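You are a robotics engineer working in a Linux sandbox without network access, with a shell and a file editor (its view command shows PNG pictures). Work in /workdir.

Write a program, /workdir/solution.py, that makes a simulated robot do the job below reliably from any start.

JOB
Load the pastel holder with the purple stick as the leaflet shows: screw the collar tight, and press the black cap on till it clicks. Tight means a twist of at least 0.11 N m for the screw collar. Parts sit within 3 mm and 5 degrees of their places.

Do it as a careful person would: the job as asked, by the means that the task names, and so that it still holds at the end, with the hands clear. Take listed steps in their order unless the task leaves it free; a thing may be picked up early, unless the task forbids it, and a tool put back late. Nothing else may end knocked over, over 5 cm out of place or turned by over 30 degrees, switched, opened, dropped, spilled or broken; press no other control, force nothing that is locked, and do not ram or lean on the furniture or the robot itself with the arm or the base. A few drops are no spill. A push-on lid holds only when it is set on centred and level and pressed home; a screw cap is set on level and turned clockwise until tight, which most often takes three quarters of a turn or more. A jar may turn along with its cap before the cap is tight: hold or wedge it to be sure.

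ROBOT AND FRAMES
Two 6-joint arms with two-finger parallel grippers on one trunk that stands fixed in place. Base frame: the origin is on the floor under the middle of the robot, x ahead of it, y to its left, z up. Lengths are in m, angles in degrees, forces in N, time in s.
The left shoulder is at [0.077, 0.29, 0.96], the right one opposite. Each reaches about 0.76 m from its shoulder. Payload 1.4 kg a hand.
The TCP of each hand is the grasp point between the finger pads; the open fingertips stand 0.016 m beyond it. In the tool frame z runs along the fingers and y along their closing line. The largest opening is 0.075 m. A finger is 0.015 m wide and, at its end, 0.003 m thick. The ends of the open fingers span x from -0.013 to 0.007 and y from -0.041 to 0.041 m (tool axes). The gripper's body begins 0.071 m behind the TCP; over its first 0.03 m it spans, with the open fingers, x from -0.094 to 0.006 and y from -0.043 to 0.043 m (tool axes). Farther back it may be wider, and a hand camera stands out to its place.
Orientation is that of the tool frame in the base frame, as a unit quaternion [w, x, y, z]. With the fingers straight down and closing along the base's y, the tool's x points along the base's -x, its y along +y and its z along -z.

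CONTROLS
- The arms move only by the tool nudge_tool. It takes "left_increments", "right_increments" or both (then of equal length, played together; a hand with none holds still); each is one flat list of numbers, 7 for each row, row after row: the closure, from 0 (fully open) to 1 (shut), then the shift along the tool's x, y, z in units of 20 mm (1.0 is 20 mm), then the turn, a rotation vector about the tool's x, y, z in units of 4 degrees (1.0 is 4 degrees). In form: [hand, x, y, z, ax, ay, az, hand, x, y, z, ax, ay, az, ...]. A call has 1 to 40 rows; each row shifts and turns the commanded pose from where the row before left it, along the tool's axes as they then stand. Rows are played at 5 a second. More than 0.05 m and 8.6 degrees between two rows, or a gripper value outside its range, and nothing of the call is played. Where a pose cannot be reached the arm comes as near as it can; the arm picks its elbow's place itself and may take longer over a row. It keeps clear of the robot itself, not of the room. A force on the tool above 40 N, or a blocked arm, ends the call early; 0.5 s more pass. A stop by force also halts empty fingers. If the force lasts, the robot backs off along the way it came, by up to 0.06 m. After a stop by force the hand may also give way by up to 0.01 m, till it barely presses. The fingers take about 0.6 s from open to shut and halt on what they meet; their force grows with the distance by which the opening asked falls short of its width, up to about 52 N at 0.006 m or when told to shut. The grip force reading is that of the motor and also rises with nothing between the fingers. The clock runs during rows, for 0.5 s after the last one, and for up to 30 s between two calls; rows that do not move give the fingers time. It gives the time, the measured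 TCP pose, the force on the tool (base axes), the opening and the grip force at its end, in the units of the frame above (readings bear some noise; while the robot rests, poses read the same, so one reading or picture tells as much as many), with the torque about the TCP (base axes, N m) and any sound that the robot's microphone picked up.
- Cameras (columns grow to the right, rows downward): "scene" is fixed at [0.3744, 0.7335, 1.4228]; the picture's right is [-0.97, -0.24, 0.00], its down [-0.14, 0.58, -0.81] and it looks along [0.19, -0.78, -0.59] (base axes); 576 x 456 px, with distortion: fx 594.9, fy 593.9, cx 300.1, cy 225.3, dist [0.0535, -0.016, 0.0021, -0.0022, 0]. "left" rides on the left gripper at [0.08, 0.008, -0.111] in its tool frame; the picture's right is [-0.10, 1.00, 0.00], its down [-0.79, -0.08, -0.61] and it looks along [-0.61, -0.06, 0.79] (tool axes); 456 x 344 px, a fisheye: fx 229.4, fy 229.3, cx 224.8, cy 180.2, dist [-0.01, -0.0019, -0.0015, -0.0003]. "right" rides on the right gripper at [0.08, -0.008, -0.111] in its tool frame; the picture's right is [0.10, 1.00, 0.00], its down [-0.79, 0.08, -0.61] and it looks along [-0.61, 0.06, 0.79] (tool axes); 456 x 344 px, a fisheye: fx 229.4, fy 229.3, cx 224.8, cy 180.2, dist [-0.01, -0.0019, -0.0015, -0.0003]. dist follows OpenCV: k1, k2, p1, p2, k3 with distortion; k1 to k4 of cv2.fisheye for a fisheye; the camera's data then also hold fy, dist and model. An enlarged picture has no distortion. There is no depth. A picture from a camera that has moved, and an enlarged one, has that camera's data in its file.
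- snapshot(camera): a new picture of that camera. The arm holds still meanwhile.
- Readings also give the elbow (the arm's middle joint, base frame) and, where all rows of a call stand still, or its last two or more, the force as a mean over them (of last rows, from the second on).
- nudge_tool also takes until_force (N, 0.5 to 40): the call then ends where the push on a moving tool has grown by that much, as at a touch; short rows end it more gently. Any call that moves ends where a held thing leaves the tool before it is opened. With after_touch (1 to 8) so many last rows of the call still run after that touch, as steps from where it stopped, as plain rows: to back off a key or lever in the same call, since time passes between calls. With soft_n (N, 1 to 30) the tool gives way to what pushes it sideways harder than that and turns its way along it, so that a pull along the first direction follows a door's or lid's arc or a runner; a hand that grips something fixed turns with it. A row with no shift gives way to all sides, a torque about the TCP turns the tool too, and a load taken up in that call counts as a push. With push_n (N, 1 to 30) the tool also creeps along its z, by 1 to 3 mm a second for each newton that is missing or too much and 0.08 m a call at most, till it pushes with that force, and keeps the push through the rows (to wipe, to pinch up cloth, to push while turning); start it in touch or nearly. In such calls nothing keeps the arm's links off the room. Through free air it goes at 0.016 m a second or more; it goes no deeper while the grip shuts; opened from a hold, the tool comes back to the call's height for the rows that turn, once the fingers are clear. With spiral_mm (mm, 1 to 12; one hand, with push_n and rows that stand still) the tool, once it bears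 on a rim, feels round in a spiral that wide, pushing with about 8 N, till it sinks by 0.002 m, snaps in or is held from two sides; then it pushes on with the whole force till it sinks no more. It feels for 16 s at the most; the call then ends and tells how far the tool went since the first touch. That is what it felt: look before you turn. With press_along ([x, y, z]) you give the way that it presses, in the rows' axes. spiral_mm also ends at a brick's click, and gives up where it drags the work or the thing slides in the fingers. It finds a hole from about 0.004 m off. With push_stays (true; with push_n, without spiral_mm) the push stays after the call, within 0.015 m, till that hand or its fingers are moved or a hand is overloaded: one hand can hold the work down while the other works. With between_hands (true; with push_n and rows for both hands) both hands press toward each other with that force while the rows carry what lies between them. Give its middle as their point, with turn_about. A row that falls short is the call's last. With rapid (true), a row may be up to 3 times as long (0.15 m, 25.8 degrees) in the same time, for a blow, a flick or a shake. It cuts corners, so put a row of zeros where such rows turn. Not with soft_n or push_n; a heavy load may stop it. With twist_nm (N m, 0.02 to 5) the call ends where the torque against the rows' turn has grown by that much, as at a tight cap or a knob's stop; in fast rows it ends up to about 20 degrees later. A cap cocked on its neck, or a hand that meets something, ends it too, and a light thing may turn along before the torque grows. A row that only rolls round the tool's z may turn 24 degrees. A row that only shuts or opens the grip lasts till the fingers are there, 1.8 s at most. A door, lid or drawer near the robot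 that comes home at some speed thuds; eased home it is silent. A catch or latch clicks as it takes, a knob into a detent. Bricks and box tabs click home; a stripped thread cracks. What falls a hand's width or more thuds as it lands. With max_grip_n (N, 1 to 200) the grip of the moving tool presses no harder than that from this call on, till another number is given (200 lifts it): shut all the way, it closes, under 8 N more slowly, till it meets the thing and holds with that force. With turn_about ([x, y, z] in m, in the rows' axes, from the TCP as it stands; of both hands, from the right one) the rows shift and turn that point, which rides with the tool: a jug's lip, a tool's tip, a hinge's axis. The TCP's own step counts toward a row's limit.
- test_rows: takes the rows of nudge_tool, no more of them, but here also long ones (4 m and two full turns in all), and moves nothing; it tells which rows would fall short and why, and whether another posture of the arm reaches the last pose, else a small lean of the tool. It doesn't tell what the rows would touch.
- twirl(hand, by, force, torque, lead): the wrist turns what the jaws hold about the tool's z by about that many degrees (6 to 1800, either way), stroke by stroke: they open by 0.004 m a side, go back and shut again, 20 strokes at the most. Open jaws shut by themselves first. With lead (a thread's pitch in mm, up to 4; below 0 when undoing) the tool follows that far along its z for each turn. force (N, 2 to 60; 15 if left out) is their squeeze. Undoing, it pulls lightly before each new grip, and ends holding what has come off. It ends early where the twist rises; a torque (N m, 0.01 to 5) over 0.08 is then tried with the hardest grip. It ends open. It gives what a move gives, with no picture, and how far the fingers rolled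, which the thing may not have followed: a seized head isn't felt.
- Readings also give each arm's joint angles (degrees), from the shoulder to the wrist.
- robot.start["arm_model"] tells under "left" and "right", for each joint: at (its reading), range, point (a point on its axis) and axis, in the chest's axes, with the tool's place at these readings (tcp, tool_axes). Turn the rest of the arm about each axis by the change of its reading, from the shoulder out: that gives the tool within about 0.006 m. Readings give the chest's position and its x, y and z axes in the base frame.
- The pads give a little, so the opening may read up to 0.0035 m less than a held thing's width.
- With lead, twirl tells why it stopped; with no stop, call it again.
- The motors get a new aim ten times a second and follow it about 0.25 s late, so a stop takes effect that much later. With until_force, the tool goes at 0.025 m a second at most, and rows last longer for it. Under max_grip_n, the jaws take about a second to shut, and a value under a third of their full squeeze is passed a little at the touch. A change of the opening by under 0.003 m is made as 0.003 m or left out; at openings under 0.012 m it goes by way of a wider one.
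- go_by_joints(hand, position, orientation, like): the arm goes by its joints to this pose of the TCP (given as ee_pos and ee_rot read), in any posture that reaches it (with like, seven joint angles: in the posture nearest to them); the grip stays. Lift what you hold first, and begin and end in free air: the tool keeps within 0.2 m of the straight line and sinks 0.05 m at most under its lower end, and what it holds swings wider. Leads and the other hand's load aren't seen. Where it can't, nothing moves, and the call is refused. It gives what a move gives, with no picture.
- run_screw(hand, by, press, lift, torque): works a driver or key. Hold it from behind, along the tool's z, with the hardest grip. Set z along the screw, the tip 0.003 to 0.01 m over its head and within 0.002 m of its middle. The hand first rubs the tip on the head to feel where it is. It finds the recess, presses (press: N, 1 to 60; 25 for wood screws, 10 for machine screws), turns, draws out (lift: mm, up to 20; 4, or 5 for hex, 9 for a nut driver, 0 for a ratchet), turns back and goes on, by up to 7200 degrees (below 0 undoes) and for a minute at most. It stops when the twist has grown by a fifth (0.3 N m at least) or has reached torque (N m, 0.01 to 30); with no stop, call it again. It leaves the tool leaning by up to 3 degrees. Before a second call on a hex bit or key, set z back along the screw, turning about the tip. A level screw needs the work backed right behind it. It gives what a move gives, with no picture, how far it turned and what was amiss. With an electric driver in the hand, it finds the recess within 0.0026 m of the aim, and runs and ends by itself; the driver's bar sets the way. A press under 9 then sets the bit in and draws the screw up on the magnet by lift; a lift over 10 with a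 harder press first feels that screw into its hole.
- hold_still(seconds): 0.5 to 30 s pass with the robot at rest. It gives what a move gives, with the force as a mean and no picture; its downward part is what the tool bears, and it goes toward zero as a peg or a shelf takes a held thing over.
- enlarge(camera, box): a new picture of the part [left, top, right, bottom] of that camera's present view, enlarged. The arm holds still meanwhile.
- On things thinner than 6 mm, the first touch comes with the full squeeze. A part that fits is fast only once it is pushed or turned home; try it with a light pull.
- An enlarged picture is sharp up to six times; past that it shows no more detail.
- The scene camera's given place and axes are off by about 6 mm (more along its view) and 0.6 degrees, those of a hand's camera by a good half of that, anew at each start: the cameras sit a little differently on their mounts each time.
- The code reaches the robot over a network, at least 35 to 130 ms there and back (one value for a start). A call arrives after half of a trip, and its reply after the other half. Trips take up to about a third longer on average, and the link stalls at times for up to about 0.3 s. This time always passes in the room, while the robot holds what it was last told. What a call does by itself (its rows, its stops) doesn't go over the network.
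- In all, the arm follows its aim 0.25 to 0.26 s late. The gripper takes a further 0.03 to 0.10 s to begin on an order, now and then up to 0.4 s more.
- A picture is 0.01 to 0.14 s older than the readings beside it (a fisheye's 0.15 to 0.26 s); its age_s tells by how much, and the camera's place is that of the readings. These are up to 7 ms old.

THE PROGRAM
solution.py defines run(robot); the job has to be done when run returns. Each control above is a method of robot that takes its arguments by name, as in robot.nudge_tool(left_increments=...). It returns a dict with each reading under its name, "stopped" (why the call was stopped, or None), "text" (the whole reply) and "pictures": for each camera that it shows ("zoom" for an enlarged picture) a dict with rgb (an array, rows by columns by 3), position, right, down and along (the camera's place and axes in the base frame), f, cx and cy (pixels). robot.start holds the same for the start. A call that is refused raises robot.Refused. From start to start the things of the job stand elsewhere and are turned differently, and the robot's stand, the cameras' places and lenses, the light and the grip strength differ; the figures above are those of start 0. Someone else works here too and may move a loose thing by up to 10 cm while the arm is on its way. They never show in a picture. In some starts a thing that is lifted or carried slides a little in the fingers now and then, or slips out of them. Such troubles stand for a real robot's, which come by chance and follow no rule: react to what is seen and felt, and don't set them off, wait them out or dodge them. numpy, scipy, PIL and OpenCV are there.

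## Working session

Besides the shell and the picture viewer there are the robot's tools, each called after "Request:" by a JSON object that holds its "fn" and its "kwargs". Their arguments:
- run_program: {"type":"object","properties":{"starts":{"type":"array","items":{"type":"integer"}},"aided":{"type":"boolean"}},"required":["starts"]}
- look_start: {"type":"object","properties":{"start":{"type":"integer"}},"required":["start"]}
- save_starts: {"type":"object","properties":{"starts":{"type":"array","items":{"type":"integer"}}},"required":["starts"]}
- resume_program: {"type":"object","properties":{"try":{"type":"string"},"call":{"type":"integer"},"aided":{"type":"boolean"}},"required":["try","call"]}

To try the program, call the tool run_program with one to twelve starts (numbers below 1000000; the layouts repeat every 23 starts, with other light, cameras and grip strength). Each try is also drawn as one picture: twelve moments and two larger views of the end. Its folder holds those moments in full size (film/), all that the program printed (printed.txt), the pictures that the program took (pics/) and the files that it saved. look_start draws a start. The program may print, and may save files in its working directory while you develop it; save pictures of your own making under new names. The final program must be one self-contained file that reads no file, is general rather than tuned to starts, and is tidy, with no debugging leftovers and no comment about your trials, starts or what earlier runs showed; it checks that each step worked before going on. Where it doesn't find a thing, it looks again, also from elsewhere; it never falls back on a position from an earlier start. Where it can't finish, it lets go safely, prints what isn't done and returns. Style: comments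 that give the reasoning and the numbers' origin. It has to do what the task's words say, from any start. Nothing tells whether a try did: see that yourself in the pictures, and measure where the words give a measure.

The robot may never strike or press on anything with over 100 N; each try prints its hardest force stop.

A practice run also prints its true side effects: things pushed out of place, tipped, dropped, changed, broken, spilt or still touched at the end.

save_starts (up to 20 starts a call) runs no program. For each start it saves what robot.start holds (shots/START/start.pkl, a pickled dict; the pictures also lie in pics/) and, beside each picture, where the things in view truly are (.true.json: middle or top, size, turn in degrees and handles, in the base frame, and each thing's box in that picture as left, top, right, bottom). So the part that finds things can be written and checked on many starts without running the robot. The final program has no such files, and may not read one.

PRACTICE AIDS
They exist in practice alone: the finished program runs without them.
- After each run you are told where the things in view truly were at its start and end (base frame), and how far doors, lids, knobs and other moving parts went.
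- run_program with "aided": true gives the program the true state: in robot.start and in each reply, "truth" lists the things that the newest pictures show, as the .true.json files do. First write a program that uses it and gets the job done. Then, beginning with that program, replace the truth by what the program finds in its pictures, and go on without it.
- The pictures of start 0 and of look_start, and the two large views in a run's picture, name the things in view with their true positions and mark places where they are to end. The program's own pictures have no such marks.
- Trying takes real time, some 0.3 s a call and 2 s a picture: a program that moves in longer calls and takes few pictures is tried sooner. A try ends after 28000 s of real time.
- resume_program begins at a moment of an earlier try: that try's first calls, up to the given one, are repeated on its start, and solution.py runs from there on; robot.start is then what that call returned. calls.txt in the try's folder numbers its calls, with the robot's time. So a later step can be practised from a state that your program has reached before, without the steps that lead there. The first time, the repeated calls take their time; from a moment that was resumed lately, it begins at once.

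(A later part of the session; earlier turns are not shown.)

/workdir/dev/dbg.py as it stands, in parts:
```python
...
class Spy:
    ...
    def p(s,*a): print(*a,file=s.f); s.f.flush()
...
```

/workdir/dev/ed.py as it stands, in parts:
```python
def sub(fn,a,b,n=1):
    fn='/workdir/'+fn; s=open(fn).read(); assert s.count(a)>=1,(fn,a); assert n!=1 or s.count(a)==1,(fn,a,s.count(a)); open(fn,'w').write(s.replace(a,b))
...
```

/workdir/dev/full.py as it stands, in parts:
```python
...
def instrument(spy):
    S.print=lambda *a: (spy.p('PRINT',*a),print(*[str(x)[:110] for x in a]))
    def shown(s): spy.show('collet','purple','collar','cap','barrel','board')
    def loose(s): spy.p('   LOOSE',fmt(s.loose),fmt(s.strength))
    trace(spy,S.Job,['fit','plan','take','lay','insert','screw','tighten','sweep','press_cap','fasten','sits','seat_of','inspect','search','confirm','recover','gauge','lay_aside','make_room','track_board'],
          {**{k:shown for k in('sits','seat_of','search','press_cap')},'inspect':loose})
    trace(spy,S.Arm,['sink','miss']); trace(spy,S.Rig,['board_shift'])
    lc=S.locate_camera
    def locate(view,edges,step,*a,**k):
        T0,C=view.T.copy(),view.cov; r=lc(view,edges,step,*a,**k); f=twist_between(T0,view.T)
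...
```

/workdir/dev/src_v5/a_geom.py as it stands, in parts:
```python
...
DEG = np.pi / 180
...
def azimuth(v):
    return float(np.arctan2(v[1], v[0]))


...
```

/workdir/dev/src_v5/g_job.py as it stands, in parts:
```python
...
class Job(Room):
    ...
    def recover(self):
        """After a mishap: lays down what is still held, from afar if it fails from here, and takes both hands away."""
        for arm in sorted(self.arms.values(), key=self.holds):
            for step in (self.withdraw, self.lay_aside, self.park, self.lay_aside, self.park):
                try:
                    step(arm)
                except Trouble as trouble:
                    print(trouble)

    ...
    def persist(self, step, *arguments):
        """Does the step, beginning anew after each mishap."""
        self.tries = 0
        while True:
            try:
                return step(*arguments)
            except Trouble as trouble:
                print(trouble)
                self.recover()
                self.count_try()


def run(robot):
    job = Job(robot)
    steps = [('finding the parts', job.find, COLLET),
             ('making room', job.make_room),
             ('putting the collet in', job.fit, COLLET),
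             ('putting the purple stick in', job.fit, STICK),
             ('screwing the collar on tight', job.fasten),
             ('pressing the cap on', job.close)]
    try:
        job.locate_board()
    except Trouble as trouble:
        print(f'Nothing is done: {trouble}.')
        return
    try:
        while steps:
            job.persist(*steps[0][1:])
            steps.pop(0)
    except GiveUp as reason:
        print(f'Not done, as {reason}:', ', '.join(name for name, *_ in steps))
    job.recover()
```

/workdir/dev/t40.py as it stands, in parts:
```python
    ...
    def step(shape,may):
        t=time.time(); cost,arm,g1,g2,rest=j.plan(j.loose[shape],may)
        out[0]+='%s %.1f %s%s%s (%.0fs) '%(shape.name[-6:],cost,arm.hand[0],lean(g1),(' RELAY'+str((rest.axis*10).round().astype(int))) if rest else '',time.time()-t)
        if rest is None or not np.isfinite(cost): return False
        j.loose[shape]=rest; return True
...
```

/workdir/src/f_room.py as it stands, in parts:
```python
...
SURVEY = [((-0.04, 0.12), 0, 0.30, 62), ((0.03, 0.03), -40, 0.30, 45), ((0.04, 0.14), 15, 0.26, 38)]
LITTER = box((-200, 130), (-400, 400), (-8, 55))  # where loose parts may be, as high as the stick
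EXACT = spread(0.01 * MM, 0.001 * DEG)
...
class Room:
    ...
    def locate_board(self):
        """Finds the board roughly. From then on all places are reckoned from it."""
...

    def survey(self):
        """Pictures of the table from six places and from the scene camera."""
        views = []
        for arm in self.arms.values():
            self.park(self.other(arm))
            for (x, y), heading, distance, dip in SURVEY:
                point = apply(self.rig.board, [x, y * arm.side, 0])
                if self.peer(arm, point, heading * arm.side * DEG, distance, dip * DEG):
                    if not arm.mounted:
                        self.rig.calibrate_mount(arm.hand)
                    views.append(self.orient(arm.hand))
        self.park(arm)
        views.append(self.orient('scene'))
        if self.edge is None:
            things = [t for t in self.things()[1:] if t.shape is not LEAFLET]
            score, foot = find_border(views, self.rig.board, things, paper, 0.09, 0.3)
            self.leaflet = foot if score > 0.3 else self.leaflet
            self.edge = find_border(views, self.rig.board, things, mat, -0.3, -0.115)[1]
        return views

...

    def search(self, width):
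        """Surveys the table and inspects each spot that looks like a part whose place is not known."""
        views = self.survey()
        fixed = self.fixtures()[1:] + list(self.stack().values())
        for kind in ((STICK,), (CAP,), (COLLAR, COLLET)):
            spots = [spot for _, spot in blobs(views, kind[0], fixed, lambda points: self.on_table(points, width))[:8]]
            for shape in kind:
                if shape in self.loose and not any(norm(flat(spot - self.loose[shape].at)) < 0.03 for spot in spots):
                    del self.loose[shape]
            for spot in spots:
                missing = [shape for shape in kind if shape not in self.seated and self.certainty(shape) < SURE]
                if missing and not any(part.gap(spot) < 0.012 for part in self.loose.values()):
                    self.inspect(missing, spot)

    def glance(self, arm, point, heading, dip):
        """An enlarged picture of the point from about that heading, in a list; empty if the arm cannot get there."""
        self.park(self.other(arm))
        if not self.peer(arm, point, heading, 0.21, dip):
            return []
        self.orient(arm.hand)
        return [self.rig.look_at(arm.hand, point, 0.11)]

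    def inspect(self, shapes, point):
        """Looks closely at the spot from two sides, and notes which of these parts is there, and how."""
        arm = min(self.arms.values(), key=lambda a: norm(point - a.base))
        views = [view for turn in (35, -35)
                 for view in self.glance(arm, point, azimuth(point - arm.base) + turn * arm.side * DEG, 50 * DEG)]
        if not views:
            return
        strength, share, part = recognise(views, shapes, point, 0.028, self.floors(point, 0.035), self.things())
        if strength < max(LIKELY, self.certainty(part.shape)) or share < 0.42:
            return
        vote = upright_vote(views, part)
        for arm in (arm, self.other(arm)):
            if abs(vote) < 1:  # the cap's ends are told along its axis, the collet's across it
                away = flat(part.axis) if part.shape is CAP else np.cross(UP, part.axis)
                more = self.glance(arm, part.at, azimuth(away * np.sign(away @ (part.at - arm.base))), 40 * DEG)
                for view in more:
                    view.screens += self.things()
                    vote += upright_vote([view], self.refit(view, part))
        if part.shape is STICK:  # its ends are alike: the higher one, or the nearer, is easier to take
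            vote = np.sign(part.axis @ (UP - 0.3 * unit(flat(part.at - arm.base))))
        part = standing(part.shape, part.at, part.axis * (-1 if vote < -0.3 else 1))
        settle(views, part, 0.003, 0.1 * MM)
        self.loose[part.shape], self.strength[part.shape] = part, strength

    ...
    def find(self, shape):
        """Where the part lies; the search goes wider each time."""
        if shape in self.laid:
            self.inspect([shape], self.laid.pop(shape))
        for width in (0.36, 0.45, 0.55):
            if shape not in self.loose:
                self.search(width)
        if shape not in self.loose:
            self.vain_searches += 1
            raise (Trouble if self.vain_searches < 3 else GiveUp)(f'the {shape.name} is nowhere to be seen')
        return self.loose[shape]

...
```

```bash
cd /workdir && cat src/d_arm.py; cat src/0_head.py
```

```text
# ---------------------------------------------------------------- cameras and arms

class Errors:
    """A linear Kalman filter for the errors of a camera's place and of the arm that carries it."""

    def __init__(self, mean, sd):
        self.x, self.cov = np.array(mean, float), np.diag(np.square(sd))
        self.first_cov = self.cov

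    def doubt(self):
        """Takes back most of the trust in the first six errors: the joints' offsets, or a fixed camera's place."""
        self.cov = self.cov + 0.25 * self.first_cov * (np.arange(len(self.x)) < 6)

    def learn(self, B, noise, found, info):
        """found: the twist from the predicted to the fitted camera; info: what the edges gave."""
        S = B @ self.cov @ B.T + noise
        gain = self.cov @ B.T @ np.linalg.inv(S)
        self.x = self.x + gain @ found
        self.cov = self.cov - gain @ (S - np.linalg.inv(np.linalg.inv(S) + info)) @ gain.T


JOINTS = [0, 1, 3, 4, 5, 6]  # of the seven listed angles, the third never moves
SHOULDER, ELBOW, PITCH, SWIVEL = 1, 2, 3, 4
STIFFNESS = np.array([80, 80, 80, 10, 10, 10])  # N m per radian: the torque read against a joint's lag
MID_POSTURE = np.array([30, 35, 75, 45, 90, 0]) * DEG
OPEN = 0.075


class Arm:
    """Kinematics, calibration and motion of one arm. Poses are true ones unless called 'read'."""

    def __init__(self, rig, hand):
        self.rig, self.hand = rig, hand
        start = rig.reply
        model = start['arm_model'][hand]
        chest = pose(Rotation.from_matrix(np.array(start['chest axes']).T).as_matrix(), start['chest position'])
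        self.zero = np.radians(model['at'])[JOINTS]
        self.axes = unit(np.array(model['axis'])[JOINTS]) @ chest[:3, :3].T
        self.points = apply(chest, np.array(model['point'])[JOINTS])
        self.limits = np.radians(model['range'])[JOINTS]
        self.home = chest @ pose(Rotation.from_matrix(np.array(model['tool_axes']).T).as_matrix(), model['tcp'])
        self.base = self.points[0]
        self.side = np.sign(self.base[1])
        # Columns: per joint an offset, a gain, a bow, a sag under load and a backlash; then the
        # base's place and lean, the two long links' lengths and the camera's mount.
        self.errors = Errors(
            np.r_[np.zeros(18), np.array([0, 0, 0.15, 1, 0.5, 0]) * DEG,
                  np.array([0.2, 0.1, 0.03, 0.03, 0.09, 0.07]) * DEG, np.zeros(13)],
            np.r_[[2 * DEG] * 6, [0.015] * 6, [0.01] * 6, np.array([0.01, 0.2, 0.3, 0.7, 0.7, 0.3]) * DEG,
                  [0.03 * DEG] * 6, [15 * MM] * 3, [1 * DEG] * 2, [2 * MM] * 2,
                  2.5 * MM, 2.5 * MM, 5.5 * MM, [0.3 * DEG] * 3])
        self.command = self.read_pose()
        self.closure = float(np.clip(1 - self.opening / OPEN, 0, 1))
        self.sense = np.zeros(6)  # the way each joint last moved
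        self.drag = np.array([0.3, 1.3, 0.9, 0.8, 0.65, 0.55]) * DEG  # the lag of a moving joint
        self.overshoot = np.zeros(6)  # how far the last fine strokes ended from their aim
        self.mounted = False  # whether the camera's place on the hand has been measured

    def reading(self, name):
        return self.rig.reply[f'{self.hand}_{name}']

    @property
    def opening(self):
        return self.reading('opening')

    def read_pose(self):
        w, x, y, z = self.reading('ee_rot')
        return pose(Rotation.from_quat([x, y, z, w]).as_matrix(), self.reading('ee_pos'))

    def read_joints(self):
        """The angles, refined by the tool's position, which is read five times as finely."""
        q = np.radians(self.reading('joint angles'))[JOINTS]
        T, J, _ = self.forward(q)
        miss = twist_between(T, self.read_pose())
        W = np.r_[[1 / (0.1 * MM)] * 3, [1 / (0.05 * DEG)] * 3]
        A = J * W[:, None]
        return q + np.linalg.solve(A.T @ A + np.eye(6) / (0.05 * DEG) ** 2, A.T @ (W * miss))

    def forward(self, q):
        """The read pose at these angles, its Jacobian and a point on each joint's axis."""
        R, p = np.eye(3), np.zeros(3)
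        axes, points = np.empty((6, 3)), np.empty((6, 3))
        for j in range(6):
            axes[j], points[j] = R @ self.axes[j], R @ self.points[j] + p
            R = R @ rot(self.axes[j] * (q[j] - self.zero[j]))
            p = points[j] - R @ self.points[j]
        T = pose(R, p) @ self.home
        return T, np.vstack([np.cross(axes, T[:3, 3] - points).T, axes.T]), points

    def rates(self, q, point):
        """How a point of the tool frame moves per radian of each joint."""
        T, J, _ = self.forward(q)
        return J[:3] + np.cross(J[3:].T, T[:3, :3] @ point).T

    def error_rates(self, q, sense):
        """The tool's twist per unit of each of the arm's errors."""
        T, J, points = self.forward(q)
        # Weights (N) of upper arm, forearm, wrist and hand, at their middles: only their ratios matter.
        loads = [(15, (points[1] + points[2]) / 2, 1), (10, (points[2] + points[3]) / 2, 2),
                 (5, points[4], 3), (8, T[:3, 3] - 0.11 * T[:3, 2], 5)]
        moment = np.array([sum(w * np.cross(UP, at - points[j]) @ J[3:, j] for w, at, last in loads if last >= j)
                           for j in range(6)])
        off = q - MID_POSTURE
        lean = [np.r_[np.cross(e, T[:3, 3] - self.base), e] for e in np.eye(3)[:2]]
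        links = [np.r_[unit(points[j + 1] - points[j]), 0, 0, 0] for j in (1, 2)]
        return np.hstack([J, J * off, J * off ** 2, J * moment, -J * sense, np.eye(6)[:, :3],
                          np.array(lean + links).T])

    def error(self, q, sense):
        return self.error_rates(q, sense) @ self.errors.x[:-6]

    def tool(self):
        """Where the tool truly is."""
        return twisted(self.read_pose(), self.error(self.read_joints(), self.sense))

    def solve(self, read, seed):
        """Joint angles for a read pose, or None."""
        q = np.array(seed, float)
        weight = np.array([1, 1, 1, 0.2, 0.2, 0.2])
        for _ in range(25):
            T, J, _ = self.forward(q)
            miss = twist_between(T, read) * weight
            if norm(miss) < 0.02 * MM:
                return q
            J = J * weight[:, None]
            step = J.T @ np.linalg.solve(J @ J.T + 1e-5 * np.eye(6), miss)
            q = np.clip(q + step * min(1, 0.5 / np.abs(step).max()), *self.limits.T)
        return None

    def postures(self, reads):
        """Joint angles for many read poses (n x 4 x 4) at once, in closed form; NaN where too far.

        The first joint turns a plane that holds the wrist's middle; three joints bend in that plane.
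        """
        up = self.axes[0] * np.sign(self.axes[0][2])
        out = unit(flat(self.points[5] - self.base))
        frame = np.array([out, np.cross(up, out), up])
        wrist_home = self.points[4] + self.axes[4] * ((self.points[5] - self.points[4]) @ self.axes[4])
        reads = np.concatenate([reads, [self.home]])
        wrist = (reads[:, :3, :3] @ apply(inverse(self.home), wrist_home) + reads[:, :3, 3] - self.base) @ frame.T
        yaw = np.arctan2(wrist[:, 1], wrist[:, 0])
        R = Rotation.from_rotvec(-yaw[:, None] * UP).as_matrix() @ frame @ reads[:, :3, :3]
        pitch, swivel = np.arctan2(R[:, 2, 2], R[:, 0, 2]), np.arcsin(np.clip(R[:, 1, 2], -1, 1))
        hinge = np.cos(pitch)[:, None] * R[:, 2] - np.sin(pitch)[:, None] * R[:, 0]
        roll = -np.arctan2(hinge[:, 1], hinge[:, 0])
        shoulder, elbow, knuckle = ((self.points[1:4] - self.base) @ frame.T) @ [1, 0, 1j]  # in the plane
        wrist = np.hypot(wrist[:, 0], wrist[:, 1]) + 1j * wrist[:, 2]
        span = wrist - np.exp(1j * (pitch - pitch[-1])) * (wrist[-1] - knuckle) - shoulder
        upper, fore, far = abs(elbow - shoulder), abs(knuckle - elbow), np.abs(span)
        with np.errstate(invalid='ignore'):
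            lift = np.angle(span) + np.arccos((far ** 2 + upper ** 2 - fore ** 2) / (2 * far * upper))
            drop = np.angle(span) - np.arccos((far ** 2 + fore ** 2 - upper ** 2) / (2 * far * fore))
        q = np.stack([yaw, lift, drop - lift, pitch - drop, swivel, roll], 1)
        z = self.home[:3, 2]
        ways = np.array([up, -frame[1], -frame[1], -frame[1], np.cross(z, frame[1]), z])
        q = self.zero + (q[:-1] - q[-1]) * np.sign((ways * self.axes).sum(1))
        middle = self.limits.mean(1)
        return middle + (q - middle + np.pi) % (2 * np.pi) - np.pi

    def strain(self, poses):
        """0 for an easy posture, 1 at 5 degrees from a joint's stop or at a nearly straight elbow."""
        offsets, place, lean = self.errors.x[:6], self.errors.x[30:33], [*self.errors.x[33:35], 0]
        q = self.postures(inverse(turned(pose(np.eye(3), place), rot(lean), self.base)) @ poses) - offsets
        room = np.minimum(q - self.limits[:, 0], self.limits[:, 1] - q) / DEG
        room[:, 2] = np.minimum(room[:, 2], (q[:, 2] / DEG - 25) / 1.5)
        room[:, 4] -= 10  # the wrist locks where this joint nears its stops
        return np.nan_to_num((np.maximum(25 - room.min(1), 0) / 20) ** 2, nan=np.inf)

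    def joints_for(self, T, seed=None, sense=None):
        """Joint angles that truly put the tool at T, or None."""
        sense = self.sense if sense is None else sense
        if seed is None:
            seed = self.postures(T[None])[0]
            if np.isnan(seed).any():
                return None
        for _ in range(2):
            if seed is None:
                return None
            seed = self.solve(twisted(T, -self.error(seed, sense)), seed)
        return seed

    def place_camera(self, view):
        """Corrects a picture of this hand's camera by what is known of the errors."""
        read, tool = self.read_pose(), self.tool()
        mount = self.errors.x[-6:]
        view.T = tool @ inverse(read) @ view.given @ pose(rot(mount[3:]), mount[:3])
        arm = self.error_rates(self.read_joints(), self.sense)
        arm[:3] += np.cross(arm[3:].T, view.eye - tool[:3, 3]).T
        view.rates = np.hstack([arm, block_diag(view.T[:3, :3], view.T[:3, :3])])

    def play(self, reads, **options):
        """Commands these read poses, one a row."""
        for first in range(0, len(reads), 40):
            rows = []
            for T in reads[first:first + 40]:
                step = inverse(self.command) @ T
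                rows += [self.closure, *(step[:3, 3] / 0.02), *(rotvec(step[:3, :3]) / (4 * DEG))]
                self.command = T
            self.rig.call('nudge_tool', **{f'{self.hand}_increments': [float(v) for v in rows]}, **options)
            short = next((v for k, v in self.rig.reply.items() if 'out of reach' in k), None)
            stopped = self.rig.reply['stopped']
            if stopped or short:
                self.command = self.read_pose()  # after a stop, the robot does the same
                if not stopped:
                    self.rebase()
                raise Trouble(f'the {self.hand} arm was stopped: {stopped or short}')

    def rebase(self):
        """Makes the robot's command the one kept here: rows are relative, and long arcs leave it millimetres off."""
        x, y, z, w = Rotation.from_matrix(self.command[:3, :3]).as_quat()
        self.rig.call('go_by_joints', hand=self.hand, position=self.command[:3, 3].tolist(),
                      orientation=[float(v) for v in (w, x, y, z)], like=list(self.reading('joint angles')))

    def play_joints(self, path):
        """Commands these joint angles, with rows between where a step would be too long."""
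        reads, last = [], self.command
        for q in path:
            T = self.forward(np.clip(q, *self.limits.T))[0]
            reads += between(last, T, 0.045, 8 * DEG)
            last = T
        self.play(reads)

    def follow(self, path, push=None, ramp=(1, 1)):
        """Takes the joints along the path, each led by the lag that its friction causes.

        Without a push, the lead is taken back at the end, so that friction holds each joint in place.
        A push (a wrench in the tool frame) is made by stretching each joint's spring by its share:
        a mere shift of the command would push sideways as much as ahead.
        """
        path = np.array([self.read_joints(), *path])
        ahead = np.minimum(np.arange(len(path) - 1) + 4, len(path) - 1)
        travel = path[ahead] - path[np.maximum(ahead - 4, 0)]
        ways = np.where(np.abs(travel) > 0.1 * DEG, np.sign(travel), 0)
        for way in ways:
            self.sense = np.where(way, way, self.sense)
        commands = list(path[1:] + ways * self.drag)
        if push is None:
            self.play_joints(commands + commands[-1:] + [path[-1]] * 2)
        else:
            for command, q, share in zip(commands, path[1:], np.linspace(*ramp, len(commands))):
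                T, J, _ = self.forward(q)
                command += share * J.T @ np.r_[T[:3, :3] @ push[:3], T[:3, :3] @ push[3:]] / STIFFNESS
            self.play_joints(commands + commands[-1:])

    def press(self, push, start, end):
        """Changes the push from one share of it to another, from where the tool now is."""
        self.follow([self.read_joints()] * 4, push, (start, end))

    def relax(self):
        self.play_joints([self.read_joints()] * 3)

    def line(self, *targets, step=0.012, turn=4 * DEG):
        """Joint angles along straight lines through the targets."""
        last, q, path = self.tool(), self.read_joints(), []
        sense = self.sense
        for target in targets:
            end = self.joints_for(target, q)
            if end is not None:
                sense = np.where(np.abs(end - q) > 0.1 * DEG, np.sign(end - q), sense)
            for T in between(last, target, step, turn):
                q = self.joints_for(T, q, sense)
                if q is None:
                    raise Trouble(f'the {self.hand} arm cannot reach {T[:3, 3].round(3)}')
                path.append(q)
            last = target
        return path

    def move(self, *targets, **pace):
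        self.follow(self.line(*targets, **pace))

    def miss(self, tip, goal):
        """How far from the goal the shoulder alone would lower the tip (a point in the tool frame)."""
        at, arc = apply(self.tool(), tip), self.rates(self.read_joints(), tip)[:, SHOULDER]
        return norm(at + arc / arc[2] * (goal[2] - at[2]) - goal)

    def aim(self, tip, goal, within):
        """Brings the tip onto the arc on which the shoulder alone lowers it to the goal.

        Small steps of many joints end in stick-slip jumps of millimetres. A single joint that backs
        off by a degree and comes again repeats to 0.2 degrees, and friction holds the others.
        """
        for attempt in range(8):
            if self.miss(tip, goal) < within * (1 + 0.1 * attempt):
                return
            q, at = self.read_joints(), apply(self.tool(), tip)
            rates = self.rates(q, tip)
            arc = rates[:, SHOULDER] / rates[2, SHOULDER]
            # The wrist's pitch moves the tip in and out, unless the hand is level; then the elbow does.
            reach = PITCH if norm(np.cross(arc, rates[:, PITCH])) > 0.12 else ELBOW
            used = [SHOULDER, reach, SWIVEL]
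            step, way = np.zeros(6), np.zeros(6)
            step[used] = np.linalg.solve(rates[:, used], goal - at)
            for joint in used[1:]:
                if abs(step[joint]) * norm(np.cross(arc, rates[:, joint])) > 0.4 * within:
                    way[joint] = -np.sign(rates[2, joint]) if abs(rates[2, joint]) > 0.05 else 1.0
            gap = -step[SHOULDER] * rates[2, SHOULDER]
            step *= np.abs(way)
            if gap < 3 * MM:  # the stroke would end too near the goal's height
                step[SHOULDER] = (5 * MM - gap) / rates[2, SHOULDER]
            lead = self.drag * np.where(way, way, np.sign(step))
            end = q + step + lead - np.abs(way) * self.overshoot
            back = np.where(way, q + way * (np.minimum(way * step, 0) - 0.8 * DEG) - lead, end)
            self.play_joints([back] * 3 + [(back + end) / 2] + [end] * 3)
            self.sense = np.where(lead, np.sign(lead), self.sense)
            self.overshoot += 0.3 * np.abs(way) * np.clip(self.read_joints() - q - step, -DEG, DEG)
            self.relax()

    def sink(self, tip, height):
        """Lowers the tip by the shoulder alone, with 5 N at most. Returns how far it stays too high."""
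        q = self.read_joints()
        down = np.eye(6)[SHOULDER] / -self.rates(q, tip)[2, SHOULDER]  # angles per metre
        left = apply(self.tool(), tip)[2] - height
        asked, most = 0.0, left + 8 * MM
        while left > 1 * MM and asked < most:
            steps = np.linspace(asked, min(asked + max(left, 2 * MM), most), 2 + int(left / (2.5 * MM)))
            asked = steps[-1]
            self.sense[SHOULDER] = np.sign(down[SHOULDER])
            self.play_joints([q + np.sign(down) * self.drag + down * d for d in (*steps, asked)])
            left = apply(self.tool(), tip)[2] - height
        self.relax()
        return left

    def rise(self, height):
        """Lifts the hand by the shoulder alone."""
        q = self.read_joints()
        up = np.eye(6)[SHOULDER] / self.rates(q, np.zeros(3))[2, SHOULDER]
        self.follow([q + up * h for h in np.linspace(0, height, 3 + int(height / 0.008))[1:]])

    def back_off(self, shift):
        """Moves away in a straight line; where the joints cannot follow it, the shoulder lifts the hand."""
        try:
            path = self.line(shifted(self.tool(), shift), step=0.008)
        except Trouble:
            self.rise(norm(shift))
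        else:
            self.follow(path)

    def grip(self, opening, force=None, rows=3):
        self.closure = float(np.clip(1 - opening / OPEN, 0, 1))
        self.play([self.command] * rows, **({'max_grip_n': force} if force else {}))

    def solids(self, berth=0.0):
        """The hand, the forearm and the upper arm, where they are."""
        points = self.forward(self.read_joints())[2]
        links = [Thing(LINK, pose(swing(UP, points[j + 1] - points[j]), points[j])) for j in (SHOULDER, ELBOW)]
        return [Thing(s.shape, s.T, berth) for s in hand_solids(self.opening, self.tool()) + links]


def between(A, B, step, turn):
    """Poses on the straight way from A (left out) to B."""
    twist = twist_between(A, B)
    count = max(1, int(np.ceil(max(norm(twist[:3]) / step, norm(twist[3:]) / turn))))
    return [twisted(A, twist * k / count) for k in range(1, count + 1)]


class Rig:
    """The robot's two arms and three cameras."""

    def __init__(self, robot):
        self.robot, self.reply = robot, robot.start
        self.arms = {hand: Arm(self, hand) for hand in ('left', 'right')}
        self.scene_errors = Errors(np.zeros(6), [10 * MM] * 3 + [0.6 * DEG] * 3)
        self.lenses = {name: View(picture) for name, picture in robot.start['pictures'].items()}
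        self.mounts = {hand: inverse(arm.read_pose()) @ self.lenses[hand].given for hand, arm in self.arms.items()}
        self.balances = {camera: [] for camera in self.lenses}
        self.board = None
        self.sounds = []

    def call(self, name, **arguments):
        try:
            self.reply = getattr(self.robot, name)(**arguments)
        except self.robot.Refused as reason:
            raise Trouble(f'a move was refused: {reason}')
        if self.reply.get('heard'):
            self.sounds.append(str(self.reply['heard']))

    def errors(self, camera):
        return self.arms[camera].errors if camera in self.arms else self.scene_errors

    def place(self, camera, view):
        if camera in self.arms:
            self.arms[camera].place_camera(view)
            view.noise = spread(0.25 * MM, 0.05 * DEG)
        else:
            view.T, view.rates = twisted(view.given, self.scene_errors.x), np.eye(6)
            view.noise = spread(0.02 * MM, 0.002 * DEG)
        view.camera = camera
        view.cov = view.rates @ self.errors(camera).cov @ view.rates.T + view.noise
        view.screens = [s for arm in self.arms.values() for s in arm.solids() if s.gap(view.eye) > 5 * MM]
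        return view

    def lens(self, camera):
        """The camera as it stands now, without a new picture."""
        view = self.lenses[camera]
        if camera in self.arms:
            view.given = self.arms[camera].read_pose() @ self.mounts[camera]
        return self.place(camera, view)

    def balanced(self, view):
        if self.balances[view.camera]:
            view.tint(np.median(self.balances[view.camera], 0))
        return view

    def look(self, camera):
        """A whole picture. Each camera's first three pictures of the mat give its colour cast."""
        view = self.place(camera, View(self.robot.snapshot(camera=camera)['pictures'][camera]))
        if len(self.balances[camera]) < 3 and (gains := white_balance(view)) is not None:
            self.balances[camera].append(gains)
        return self.balanced(view)

    def look_at(self, camera, point, width):
        """An enlarged picture, that wide (m) at the point, but at most six times enlarged."""
        lens = self.lens(camera)
        half = min(max(width / 2 * lens.focal[0] / norm(point - lens.eye), 38), 160)
        middle = np.clip(lens.project(point), half, lens.size - half)
        frame = [int(round(v)) for v in (*(middle - half), *(middle + half))]
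        return self.balanced(self.place(camera, View(self.robot.enlarge(camera=camera, box=frame)['pictures']['zoom'])))

    def calibrate(self, view, things):
        """Learns the camera's errors from the board's outline in this picture.

        False if the picture belies what was known: under half of the outline is where it should
        be, or the camera is off by more than five standard deviations. Nothing is learnt then.
        """
        predicted = view.T.copy()
        doubt = np.sqrt(np.trace(view.cov[3:, 3:]) + np.trace(view.cov[:3, :3]) / 0.3 ** 2) * view.focal[0]
        reaches = np.geomspace(np.clip(3 * doubt, 10, 45), 3, 4)
        info, count, shown = locate_camera(view, lambda eye: board_edges(self.board, eye), wood_step, reaches, things)
        found = twist_between(predicted, view.T)
        if count < max(0.5 * shown, 25) or found @ np.linalg.solve(view.cov, found) > 25:
            view.T = predicted
            return shown < 50
        self.errors(view.camera).learn(view.rates, view.noise, found, info)
        view.cov = np.linalg.inv(np.linalg.inv(view.cov) + info)
        return True

    def board_shift(self, things):
        """How the board has moved on the table, by the scene camera; None if its outline is not near its place."""
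        view = self.look('scene')
        # The camera is moved as the board could have, the other way round.
        rates = np.array([[1, 0, 0, 0, 0, 0], [0, 1, 0, 0, 0, 0], [*np.cross(UP, view.eye - self.board[:3, 3]), *UP]]).T
        view.cov = rates @ np.diag([8 * MM, 8 * MM, 2 * DEG]) ** 2 @ rates.T + view.noise
        before = view.T.copy()
        _, count, shown = locate_camera(view, lambda eye: board_edges(self.board, eye), wood_step, (12, 6, 3), things)
        if shown < 50:
            return np.eye(4)
        if count < 0.35 * shown:
            return None
        moved = before @ inverse(view.T) @ self.board
        return pose(rot(azimuth(moved[:3, 0]) * UP), flat(moved[:3, 3]) + BOARD_Z * UP) @ inverse(self.board)

    def calibrate_mount(self, hand):
        """Learns where the camera sits on its hand from the open fingers' outlines."""
        arm = self.arms[hand]
        tool = arm.tool()
        view = self.look_at(hand, tool[:3, 3] - 0.006 * tool[:3, 2], 0.125)
        rates, noise = view.rates.copy(), spread(0.2 * MM, 0.02 * DEG)
        rates[:, :-6] = 0
        view.cov = rates @ arm.errors.cov @ rates.T + noise
        predicted = view.T.copy()
        info, count, _ = locate_camera(view, lambda eye: finger_edges(tool, arm.opening), dark_step,
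                                       (40, 20, 10, 5, 3), screened=False)
        arm.mounted = count >= 60
        if arm.mounted:
            arm.errors.learn(rates, noise, twist_between(predicted, view.T), info)


"""Loads the pastel holder: collet, purple stick, screw collar and cap, in the leaflet's order.

The parts fit with under a millimetre of play, while the arms' readings are off by millimetres and
degrees. So the program goes by what it sees:

- The loading board's outline is the yardstick. Each picture of it teaches a Kalman filter the
  errors of that camera and of the arm that carries it.
- Parts are found by colour, then recognised and placed by fitting their edges to enlarged pictures.
- Over the holder, both hands' cameras measure the held part against what it goes on, and single
  joints then aim it, since friction spoils small moves of several joints together.
- The barrel stands loose in its socket. The hand that turns the collar holds the barrel too, by
  pressing it down and, for the last twist, by jamming it aslant.

Each step is checked by sight, feel or sound, and is begun anew after a mishap.
Poses are 4 x 4 matrices in the base frame; lengths are in m and angles in radians unless marked.
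"""
```

```bash
cd /workdir/dev && grep -n "class Trouble" -B2 -A8 ../src/a_geom.py && python3 - <<'EOF'
from ed import *
f='src/f_room.py'
sub(f,'''LITTER = box(''','''# Each new search goes wider, and looks from other sides: the width beside the board's middle, and a turn.
SEARCHES = [(0.36, 0), (0.45, 25), (0.55, -25)]
LITTER = box(''')
sub(f,'''    def survey(self):''','''    def survey(self, turn):''')
sub(f,'heading * arm.side * DEG, distance, dip * DEG):','(heading + turn) * arm.side * DEG, distance, dip * DEG):')
sub(f,'''    def search(self, width):''','''    def search(self, width, turn):''')
sub(f,'views = self.survey()','views = self.survey(turn)')
sub(f,'self.inspect(missing, spot)','self.inspect(missing, spot, turn)')
sub(f,'def inspect(self, shapes, point):','def inspect(self, shapes, point, turn=0):')
sub(f,'''        views = [view for turn in (35, -35)
                 for view in self.glance(arm, point, azimuth(point - arm.base) + turn * arm.side * DEG, 50 * DEG)]''','''        views = [view for aside in (turn + 35, turn - 35)
                 for view in self.glance(arm, point, azimuth(point - arm.base) + aside * arm.side * DEG, 50 * DEG)]''')
sub(f,'''        """Where the part lies; the search goes wider each time."""''','''        """Where the part lies."""''')
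sub(f,'''        for width in (0.36, 0.45, 0.55):
            if shape not in self.loose:
                self.search(width)''','''        for width, turn in SEARCHES:
            if shape not in self.loose:
                self.search(width, turn)''')
EOF
```

```text
10-
11-
12:class Trouble(Exception):
13-    """A step went wrong, and may be begun anew."""
14-
15-
16-class GiveUp(Exception):
17-    """A step has been tried often enough."""
18-
19-
20-# ---------------------------------------------------------------- geometry
```

```bash
cd /workdir/dev && python3 - <<'EOF'
from ed import *
sub('src/a_geom.py','''    """A step has been tried often enough."""

''','''    """A step has been tried often enough."""


MISHAPS = (Trouble, ValueError, IndexError)  # a fit or a plan that has nothing to go on ends in the last two

''')
sub('src/g_job.py','''                    step(arm)
                except Trouble as trouble:''','''                    step(arm)
                except MISHAPS as trouble:''')
sub('src/g_job.py','''                return step(*arguments)
            except Trouble as trouble:''','''                return step(*arguments)
            except MISHAPS as trouble:''')
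sub('src/g_job.py','''        job.locate_board()
    except Trouble as trouble:''','''        job.locate_board()
    except MISHAPS as trouble:''')
sub('dev/full.py','''S.print=lambda *a: (spy.p('PRINT',*a),''','''S.print=lambda *a: (spy.p('PRINT',*a,*([traceback.format_exc()] if isinstance(a[0],(ValueError,IndexError)) else [])),''')
EOF
sed -n 1,26p ../src/a_geom.py; python3 build.py; cd ..; cp dev/sol_full.py solution.py; cat solution.py
```

```text
import cv2
import numpy as np
from scipy.linalg import block_diag
from scipy.spatial import ConvexHull
from scipy.spatial.transform import Rotation

MM = 1e-3
DEG = np.pi / 180
UP = np.array([0.0, 0.0, 1.0])


class Trouble(Exception):
    """A step went wrong, and may be begun anew."""


class GiveUp(Exception):
    """A step has been tried often enough."""


MISHAPS = (Trouble, ValueError, IndexError)  # a fit or a plan that has nothing to go on ends in the last two


# ---------------------------------------------------------------- geometry

def norm(v):
    return float(np.linalg.norm(v))
unused ['_']
undefined {'block_diag', 'ConvexHull', 'np', 'Rotation', 'reason', 'trouble', 'cv2'}
local unused follow {'command'}
lines 2266 long []
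import sys; sys.path.insert(0,'/workdir/dev')
from full import *
def run(robot): go(robot)
```

Request:
{"fn": "run_program", "kwargs": {"starts": [77,81,82,83,84,85,86,87,88,89,90,91], "aided": true}}

```text
start 77: the program ran to its end; ended at 886 s after 498 calls; force stops 0; side effects: none; picture: runs/042_start77/film.png
truly, at the start (base frame, m): collet middle [0.399, -0.147, 0.75], turned 90.0 degrees; purple pastel stick middle [0.468, 0.147, 0.775], turned 60.0 degrees; screw collar middle [0.439, -0.037, 0.763], turned 8.0 degrees; holder cap middle [0.51, -0.123, 0.762], turned -27.0 degrees; orange pastel stick middle [0.537, 0.075, 0.775], turned -90.0 degrees; teal pastel stick middle [0.537, 0.175, 0.775], turned -90.0 degrees; holder barrel middle [0.567, 0.0, 0.8], turned -90.0 degrees; loading board middle [0.537, 0.0, 0.76], turned -90.0 degrees
truly, at the end (base frame, m): screw collar middle [0.568, 0.0, 0.861], turned -107.0 degrees; holder cap middle [0.568, 0.0, 0.887], turned -120.0 degrees
the collet is no longer where it was

start 81: the program ran to its end; ended at 697 s after 399 calls; force stops 0; side effects: none; picture: runs/042_start81/film.png
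truly, at the start (base frame, m): collet middle [0.583, 0.004, 0.762], turned -36.0 degrees; purple pastel stick middle [0.444, 0.212, 0.775], turned 69.0 degrees; screw collar middle [0.388, -0.079, 0.763], turned 125.0 degrees; holder cap middle [0.434, 0.018, 0.762], turned -133.0 degrees; orange pastel stick middle [0.487, 0.125, 0.775], turned -90.0 degrees; teal pastel stick middle [0.487, 0.225, 0.775], turned -90.0 degrees; holder barrel middle [0.517, 0.05, 0.8], turned -90.0 degrees; loading board middle [0.487, 0.05, 0.76], turned -90.0 degrees
truly, at the end (base frame, m): screw collar middle [0.517, 0.05, 0.861], turned -78.0 degrees; holder cap middle [0.517, 0.05, 0.887], turned 135.0 degrees; teal pastel stick middle [0.488, 0.225, 0.775], turned -90.0 degrees

start 82: the program ran to its end; ended at 1005 s after 549 calls; force stops 0; side effects: none; picture: runs/042_start82/film.png
truly, at the start (base frame, m): collet middle [0.455, -0.039, 0.762], turned -80.0 degrees; purple pastel stick middle [0.564, 0.183, 0.775], turned 89.0 degrees; screw collar middle [0.572, -0.063, 0.763], turned 164.0 degrees; holder cap middle [0.46, -0.175, 0.754], turned 62.0 degrees; orange pastel stick middle [0.487, 0.175, 0.775], turned -90.0 degrees; holder barrel middle [0.517, 0.1, 0.8], turned -90.0 degrees; loading board middle [0.487, 0.1, 0.76], turned -90.0 degrees; teal pastel stick middle [0.487, 0.275, 0.775], turned -90.0 degrees
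truly, at the end (base frame, m): screw collar middle [0.517, 0.1, 0.861], turned -28.0 degrees; holder cap middle [0.517, 0.1, 0.887], turned 75.0 degrees; teal pastel stick middle [0.488, 0.275, 0.775], turned -90.0 degrees; orange pastel stick middle [0.488, 0.175, 0.775], turned -90.0 degrees; red duster middle [0.469, -0.603, 0.754], its own corners [[0.552, -0.542, 0.741], [0.548, -0.656, 0.741], [0.478, -0.717, 0.741], [0.348, -0.573, 0.741]], 42% lying open
the left arm was stopped: stopped in row 9 (left hand): the held thing left the tool; the commanded pose is no

start 83: the program ran to its end; ended at 977 s after 529 calls; force stops 0; side effects: none; picture: runs/042_start83/film.png
truly, at the start (base frame, m): collet middle [0.43, -0.055, 0.762], turned -12.0 degrees; purple pastel stick middle [0.396, 0.158, 0.775], turned 178.0 degrees; screw collar middle [0.332, -0.131, 0.763], turned 66.0 degrees; holder cap middle [0.546, 0.026, 0.762], turned 149.0 degrees; orange pastel stick middle [0.437, 0.125, 0.775], turned -90.0 degrees; teal pastel stick middle [0.437, 0.225, 0.775], turned -90.0 degrees; holder barrel middle [0.467, 0.05, 0.8], turned -90.0 degrees; loading board middle [0.437, 0.05, 0.76], turned -90.0 degrees; holder leaflet middle [0.689, 0.06, 0.873], turned -87.0 degrees
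truly, at the end (base frame, m): screw collar middle [0.467, 0.05, 0.861], turned -116.0 degrees; holder cap middle [0.467, 0.05, 0.887], turned -179.0 degrees; teal pastel stick middle [0.438, 0.225, 0.775], turned -90.0 degrees; orange pastel stick middle [0.438, 0.125, 0.775], turned -90.0 degrees; red duster middle [0.419, -0.653, 0.754], its own corners [[0.502, -0.592, 0.741], [0.498, -0.706, 0.741], [0.428, -0.767, 0.741], [0.298, -0.623, 0.741]], 42% lying open

start 84: the program ran to its end; ended at 724 s after 401 calls; force stops 0; side effects: none; picture: runs/042_start84/film.png
truly, at the start (base frame, m): collet middle [0.556, -0.129, 0.762], turned -23.0 degrees; purple pastel stick middle [0.416, 0.071, 0.775], turned 81.0 degrees; screw collar middle [0.47, -0.3, 0.755], turned 111.0 degrees; holder cap middle [0.397, -0.244, 0.762], turned -45.0 degrees; orange pastel stick middle [0.487, 0.025, 0.775], turned -90.0 degrees; teal pastel stick middle [0.487, 0.125, 0.775], turned -90.0 degrees; holder barrel middle [0.517, -0.05, 0.8], turned -90.0 degrees; loading board middle [0.487, -0.05, 0.76], turned -90.0 degrees
truly, at the end (base frame, m): screw collar middle [0.518, -0.05, 0.861], turned -34.0 degrees; holder cap middle [0.518, -0.05, 0.887], turned -162.0 degrees; teal pastel stick middle [0.487, 0.126, 0.775], turned -90.0 degrees

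start 85: the program ran to its end; ended at 830 s after 461 calls; force stops 0; side effects: none; picture: runs/042_start85/film.png
truly, at the start (base frame, m): collet middle [0.512, -0.093, 0.762], turned -23.0 degrees; purple pastel stick middle [0.467, 0.202, 0.775], turned -96.0 degrees; screw collar middle [0.369, -0.134, 0.76], turned -141.0 degrees; holder cap middle [0.522, 0.099, 0.762], turned 100.0 degrees; orange pastel stick middle [0.437, 0.175, 0.775], turned -90.0 degrees; holder barrel middle [0.467, 0.1, 0.8], turned -90.0 degrees; loading board middle [0.437, 0.1, 0.76], turned -90.0 degrees; teal pastel stick middle [0.437, 0.275, 0.775], turned -90.0 degrees
truly, at the end (base frame, m): screw collar middle [0.467, 0.1, 0.861], turned 82.0 degrees; holder cap middle [0.467, 0.1, 0.887], turned -84.0 degrees; teal pastel stick middle [0.437, 0.275, 0.775], turned -90.0 degrees; orange pastel stick middle [0.437, 0.175, 0.775], turned -90.0 degrees; red duster middle [0.419, -0.603, 0.754], its own corners [[0.502, -0.542, 0.741], [0.498, -0.656, 0.741], [0.428, -0.717, 0.741], [0.298, -0.573, 0.741]], 42% lying open; holder barrel middle [0.467, 0.1, 0.8], turned 70.0 degrees; loading board middle [0.437, 0.1, 0.76], turned -90.0 degrees

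start 86: the program ran to its end; ended at 768 s after 438 calls; force stops 0; side effects: none; picture: runs/042_start86/film.png
truly, at the start (base frame, m): collet middle [0.576, -0.084, 0.762], turned -4.0 degrees; purple pastel stick middle [0.535, 0.207, 0.775], turned 34.0 degrees; screw collar middle [0.405, -0.229, 0.761], turned -43.0 degrees; holder cap middle [0.433, -0.149, 0.762], turned -136.0 degrees; orange pastel stick middle [0.487, 0.075, 0.775], turned -90.0 degrees; teal pastel stick middle [0.487, 0.175, 0.775], turned -90.0 degrees; holder barrel middle [0.517, 0.0, 0.8], turned -90.0 degrees; loading board middle [0.487, 0.0, 0.76], turned -90.0 degrees
truly, at the end (base frame, m): screw collar middle [0.517, 0.0, 0.861], turned -162.0 degrees; holder cap middle [0.517, 0.0, 0.887], turned 138.0 degrees; teal pastel stick middle [0.488, 0.175, 0.775], turned -90.0 degrees; yellow painting shirt middle [0.472, 0.635, 0.764], its own corners (two of the hem, then the upper outer ends) [[0.447, 0.662, 0.741], [0.434, 0.614, 0.742], [0.496, 0.544, 0.741], [0.377, 0.713, 0.743]], the middle of its top edge [0.474, 0.676, 0.741], 25% lying open

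start 87: the program ran to its end; ended at 826 s after 444 calls; force stops 0; side effects: none; picture: runs/042_start87/film.png
truly, at the start (base frame, m): collet middle [0.466, -0.212, 0.762], turned 32.0 degrees; purple pastel stick middle [0.463, 0.063, 0.775], turned -141.0 degrees; screw collar middle [0.525, -0.223, 0.763], turned 85.0 degrees; holder cap middle [0.517, -0.087, 0.762], turned 100.0 degrees; orange pastel stick middle [0.537, 0.025, 0.775], turned -90.0 degrees; teal pastel stick middle [0.537, 0.125, 0.775], turned -90.0 degrees; holder barrel middle [0.567, -0.05, 0.8], turned -90.0 degrees; loading board middle [0.537, -0.05, 0.76], turned -90.0 degrees
truly, at the end (base frame, m): screw collar middle [0.568, -0.05, 0.861], turned -41.0 degrees; holder cap middle [0.568, -0.05, 0.887], turned -136.0 degrees
the right arm was stopped: row 7 (row 7: the arm can't take that pose from this posture; short by 0.008 m and

start 88: the program ran to its end; ended at 893 s after 544 calls; force stops 0; side effects: none; picture: runs/042_start88/film.png
truly, at the start (base frame, m): collet middle [0.486, -0.178, 0.762], turned 38.0 degrees; purple pastel stick middle [0.534, 0.15, 0.775], turned 59.0 degrees; screw collar middle [0.455, -0.096, 0.763], turned 101.0 degrees; holder cap middle [0.484, -0.288, 0.757], turned -128.0 degrees; teal pastel stick middle [0.487, 0.125, 0.775], turned -90.0 degrees; orange pastel stick middle [0.487, 0.025, 0.775], turned -90.0 degrees; holder barrel middle [0.517, -0.05, 0.8], turned -90.0 degrees; loading board middle [0.487, -0.05, 0.76], turned -90.0 degrees
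truly, at the end (base frame, m): screw collar middle [0.516, -0.049, 0.861], turned -110.0 degrees; holder cap middle [0.516, -0.049, 0.887], turned -143.0 degrees; teal pastel stick middle [0.487, 0.126, 0.775], turned -90.0 degrees
the cap is no longer where it was

start 89: the program ran to its end; ended at 721 s after 414 calls; force stops 0; side effects: none; picture: runs/042_start89/film.png
truly, at the start (base frame, m): collet middle [0.478, -0.012, 0.762], turned -74.0 degrees; purple pastel stick middle [0.571, 0.211, 0.775], turned -126.0 degrees; screw collar middle [0.556, -0.229, 0.761], turned 74.0 degrees; holder cap middle [0.489, -0.084, 0.762], turned -40.0 degrees; orange pastel stick middle [0.537, 0.075, 0.775], turned -90.0 degrees; teal pastel stick middle [0.537, 0.175, 0.775], turned -90.0 degrees; holder barrel middle [0.567, 0.0, 0.8], turned -90.0 degrees; loading board middle [0.537, 0.0, 0.76], turned -90.0 degrees
truly, at the end (base frame, m): screw collar middle [0.568, 0.0, 0.861], turned 66.0 degrees; holder cap middle [0.568, 0.0, 0.887], turned -164.0 degrees

start 90: the program ran to its end; ended at 717 s after 411 calls; force stops 0; side effects: none; picture: runs/042_start90/film.png
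truly, at the start (base frame, m): collet middle [0.553, -0.121, 0.762], turned -45.0 degrees; purple pastel stick middle [0.508, 0.164, 0.775], turned 144.0 degrees; screw collar middle [0.522, -0.21, 0.763], turned 84.0 degrees; holder cap middle [0.407, -0.103, 0.754], turned 143.0 degrees; teal pastel stick middle [0.537, 0.175, 0.775], turned -90.0 degrees; orange pastel stick middle [0.537, 0.075, 0.775], turned -90.0 degrees; holder barrel middle [0.567, 0.0, 0.8], turned -90.0 degrees; loading board middle [0.537, 0.0, 0.76], turned -90.0 degrees
truly, at the end (base frame, m): screw collar middle [0.568, 0.001, 0.861], turned -96.0 degrees; holder cap middle [0.568, 0.001, 0.887], turned -133.0 degrees; teal pastel stick middle [0.537, 0.176, 0.775], turned -90.0 degrees

start 91: the program ran to its end; ended at 770 s after 431 calls; force stops 0; side effects: none; picture: runs/042_start91/film.png
truly, at the start (base frame, m): collet middle [0.469, 0.0, 0.762], turned -80.0 degrees; purple pastel stick middle [0.516, 0.191, 0.775], turned -108.0 degrees; screw collar middle [0.423, 0.03, 0.763], turned 70.0 degrees; holder cap middle [0.585, -0.072, 0.762], turned 150.0 degrees; orange pastel stick middle [0.487, 0.125, 0.775], turned -90.0 degrees; teal pastel stick middle [0.487, 0.225, 0.775], turned -90.0 degrees; holder barrel middle [0.517, 0.05, 0.8], turned -90.0 degrees; loading board middle [0.487, 0.05, 0.76], turned -90.0 degrees
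truly, at the end (base frame, m): screw collar middle [0.517, 0.05, 0.861], turned -137.0 degrees; holder cap middle [0.517, 0.05, 0.887], turned 90.0 degrees; teal pastel stick middle [0.487, 0.225, 0.775], turned -90.0 degrees; orange pastel stick middle [0.487, 0.125, 0.775], turned -90.0 degrees
```

```bash
cd /workdir && python3 dev/built.py && cp dev/built.py solution.py && python3 dev/t82.py 042 | cut -c1-200; grep -n "PRINT" runs/042_*/log.txt | cut -c1-330
```

```text
start77 [110 z865. c762. t0] S TT(.16 .09 .02 .0 .03 .04 .15 .22 .22 .39 .34) [109 z861. c762. t0] [109 z861. c888. t0] P snap F[-2.  -1.1 11.7] [109 z861. c887. t0]
start81 [229 z865. c762. t0] S TT(.11 .18 .13 .12 .1 .11 .16 .22 .45 .46) [229 z861. c762. t0] [229 z861. c888. t0] P snap F[-0.8  0.5 12.7] [229 z861. c887. t0]
start82 [277 z865. c754. t0] S TT(.14 .18 .15 .13 .18 .15 .29 .23 .18 .09 .16 .33 .35) [277 z861. c754. t0] STOP [277 z861. c754. t0] [277 z861. c766. t0] [277 z861. c888. t0] P snap F[ 0.7 -0.5 10.9]
start83 [189 z865. c762. t0] S TT(.11 .08 .1 .15 .16 .28 .22 .15 .1 .09 .19 .31 .32) [190 z861. c762. t0] [190 z861. c888. t0] P snap F[ 1.1 -1.  11.8] [190 z861. c887. t0]
start84 [253 z865. c762. t0] S TT(.17 .18 .13 .09 .13 .2 .21 .2 .34 .3) [253 z861. c762. t0] [253 z861. c888. t0] P snap F[ 1.1  0.8 11.2] [253 z861. c887. t0]
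start85 [12 z865. c762. t0] S TT(.08 .13 .16 .19 .15 .29 .3) [12 z861. c762. t0] [12 z861. c888. t0] P snap F[ 0.6 -0.1 13. ] [12 z861. c887. t0]
start86 [145 z865. c762. t0] S TT(.14 .12 .14 .18 .18 .3 .23 .14 .14 .29 .44) [144 z861. c762. t0] [144 z861. c888. t0] P snap F[-1.3  1.3 12. ] [144 z861. c887. t0]
start87 [197 z865. c762. t0] TT(.12 .11 .1 .04 .17 .14 .22 .22 .27 .44) [197 z861. c762. t0] [197 z861. c888. t0] P snap F[-1.4 -0.6 12.4] [197 z861. c887. t0]
start88 [197 z865. c754. t0] S TT(.11 .16 .1 .12 .06 .16 .18 .19 .2 .24 .4 .27) [196 z861. c754. t0] [197 z861. c888. t0] P snap F[ 0.8  0.3 10.6] [197 z861. c887. t0]
start89 [259 z865. c762. t0] S TT(.1 .12 .17 .15 .2 .15 .24 .11 .27 .29) [259 z861. c762. t0] [259 z861. c888. t0] P snap F[ 0.5 -0.5 11.1] [259 z861. c887. t0]
start90 [195 z865. c754. t0] S TT(.05 .08 .14 .18 .21 .23 .24 .47 .35) [195 z861. c754. t0] [195 z861. c888. t0] P snap F[-1.7 -0.9  9.6] [196 z861. c887. t0]
start91 [169 z865. c762. t0] S TT(.1 .09 .11 .03 .08 .13 .15 .28 .45) [169 z861. c762. t0] [169 z861. c888. t0] P snap F[-0.5  0.3  9.1] [169 z861. c887. t0]
runs/042_start77/log.txt:163:PRINT the collet is no longer where it was
runs/042_start82/log.txt:817:PRINT the left arm was stopped: stopped in row 9 (left hand): the held thing left the tool; the commanded pose is now the measured one
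runs/042_start87/log.txt:683:PRINT the right arm was stopped: row 7 (row 7: the arm can't take that pose from this posture; short by 0.008 m and 0.0 degrees)
runs/042_start88/log.txt:725:PRINT the cap is no longer where it was
```

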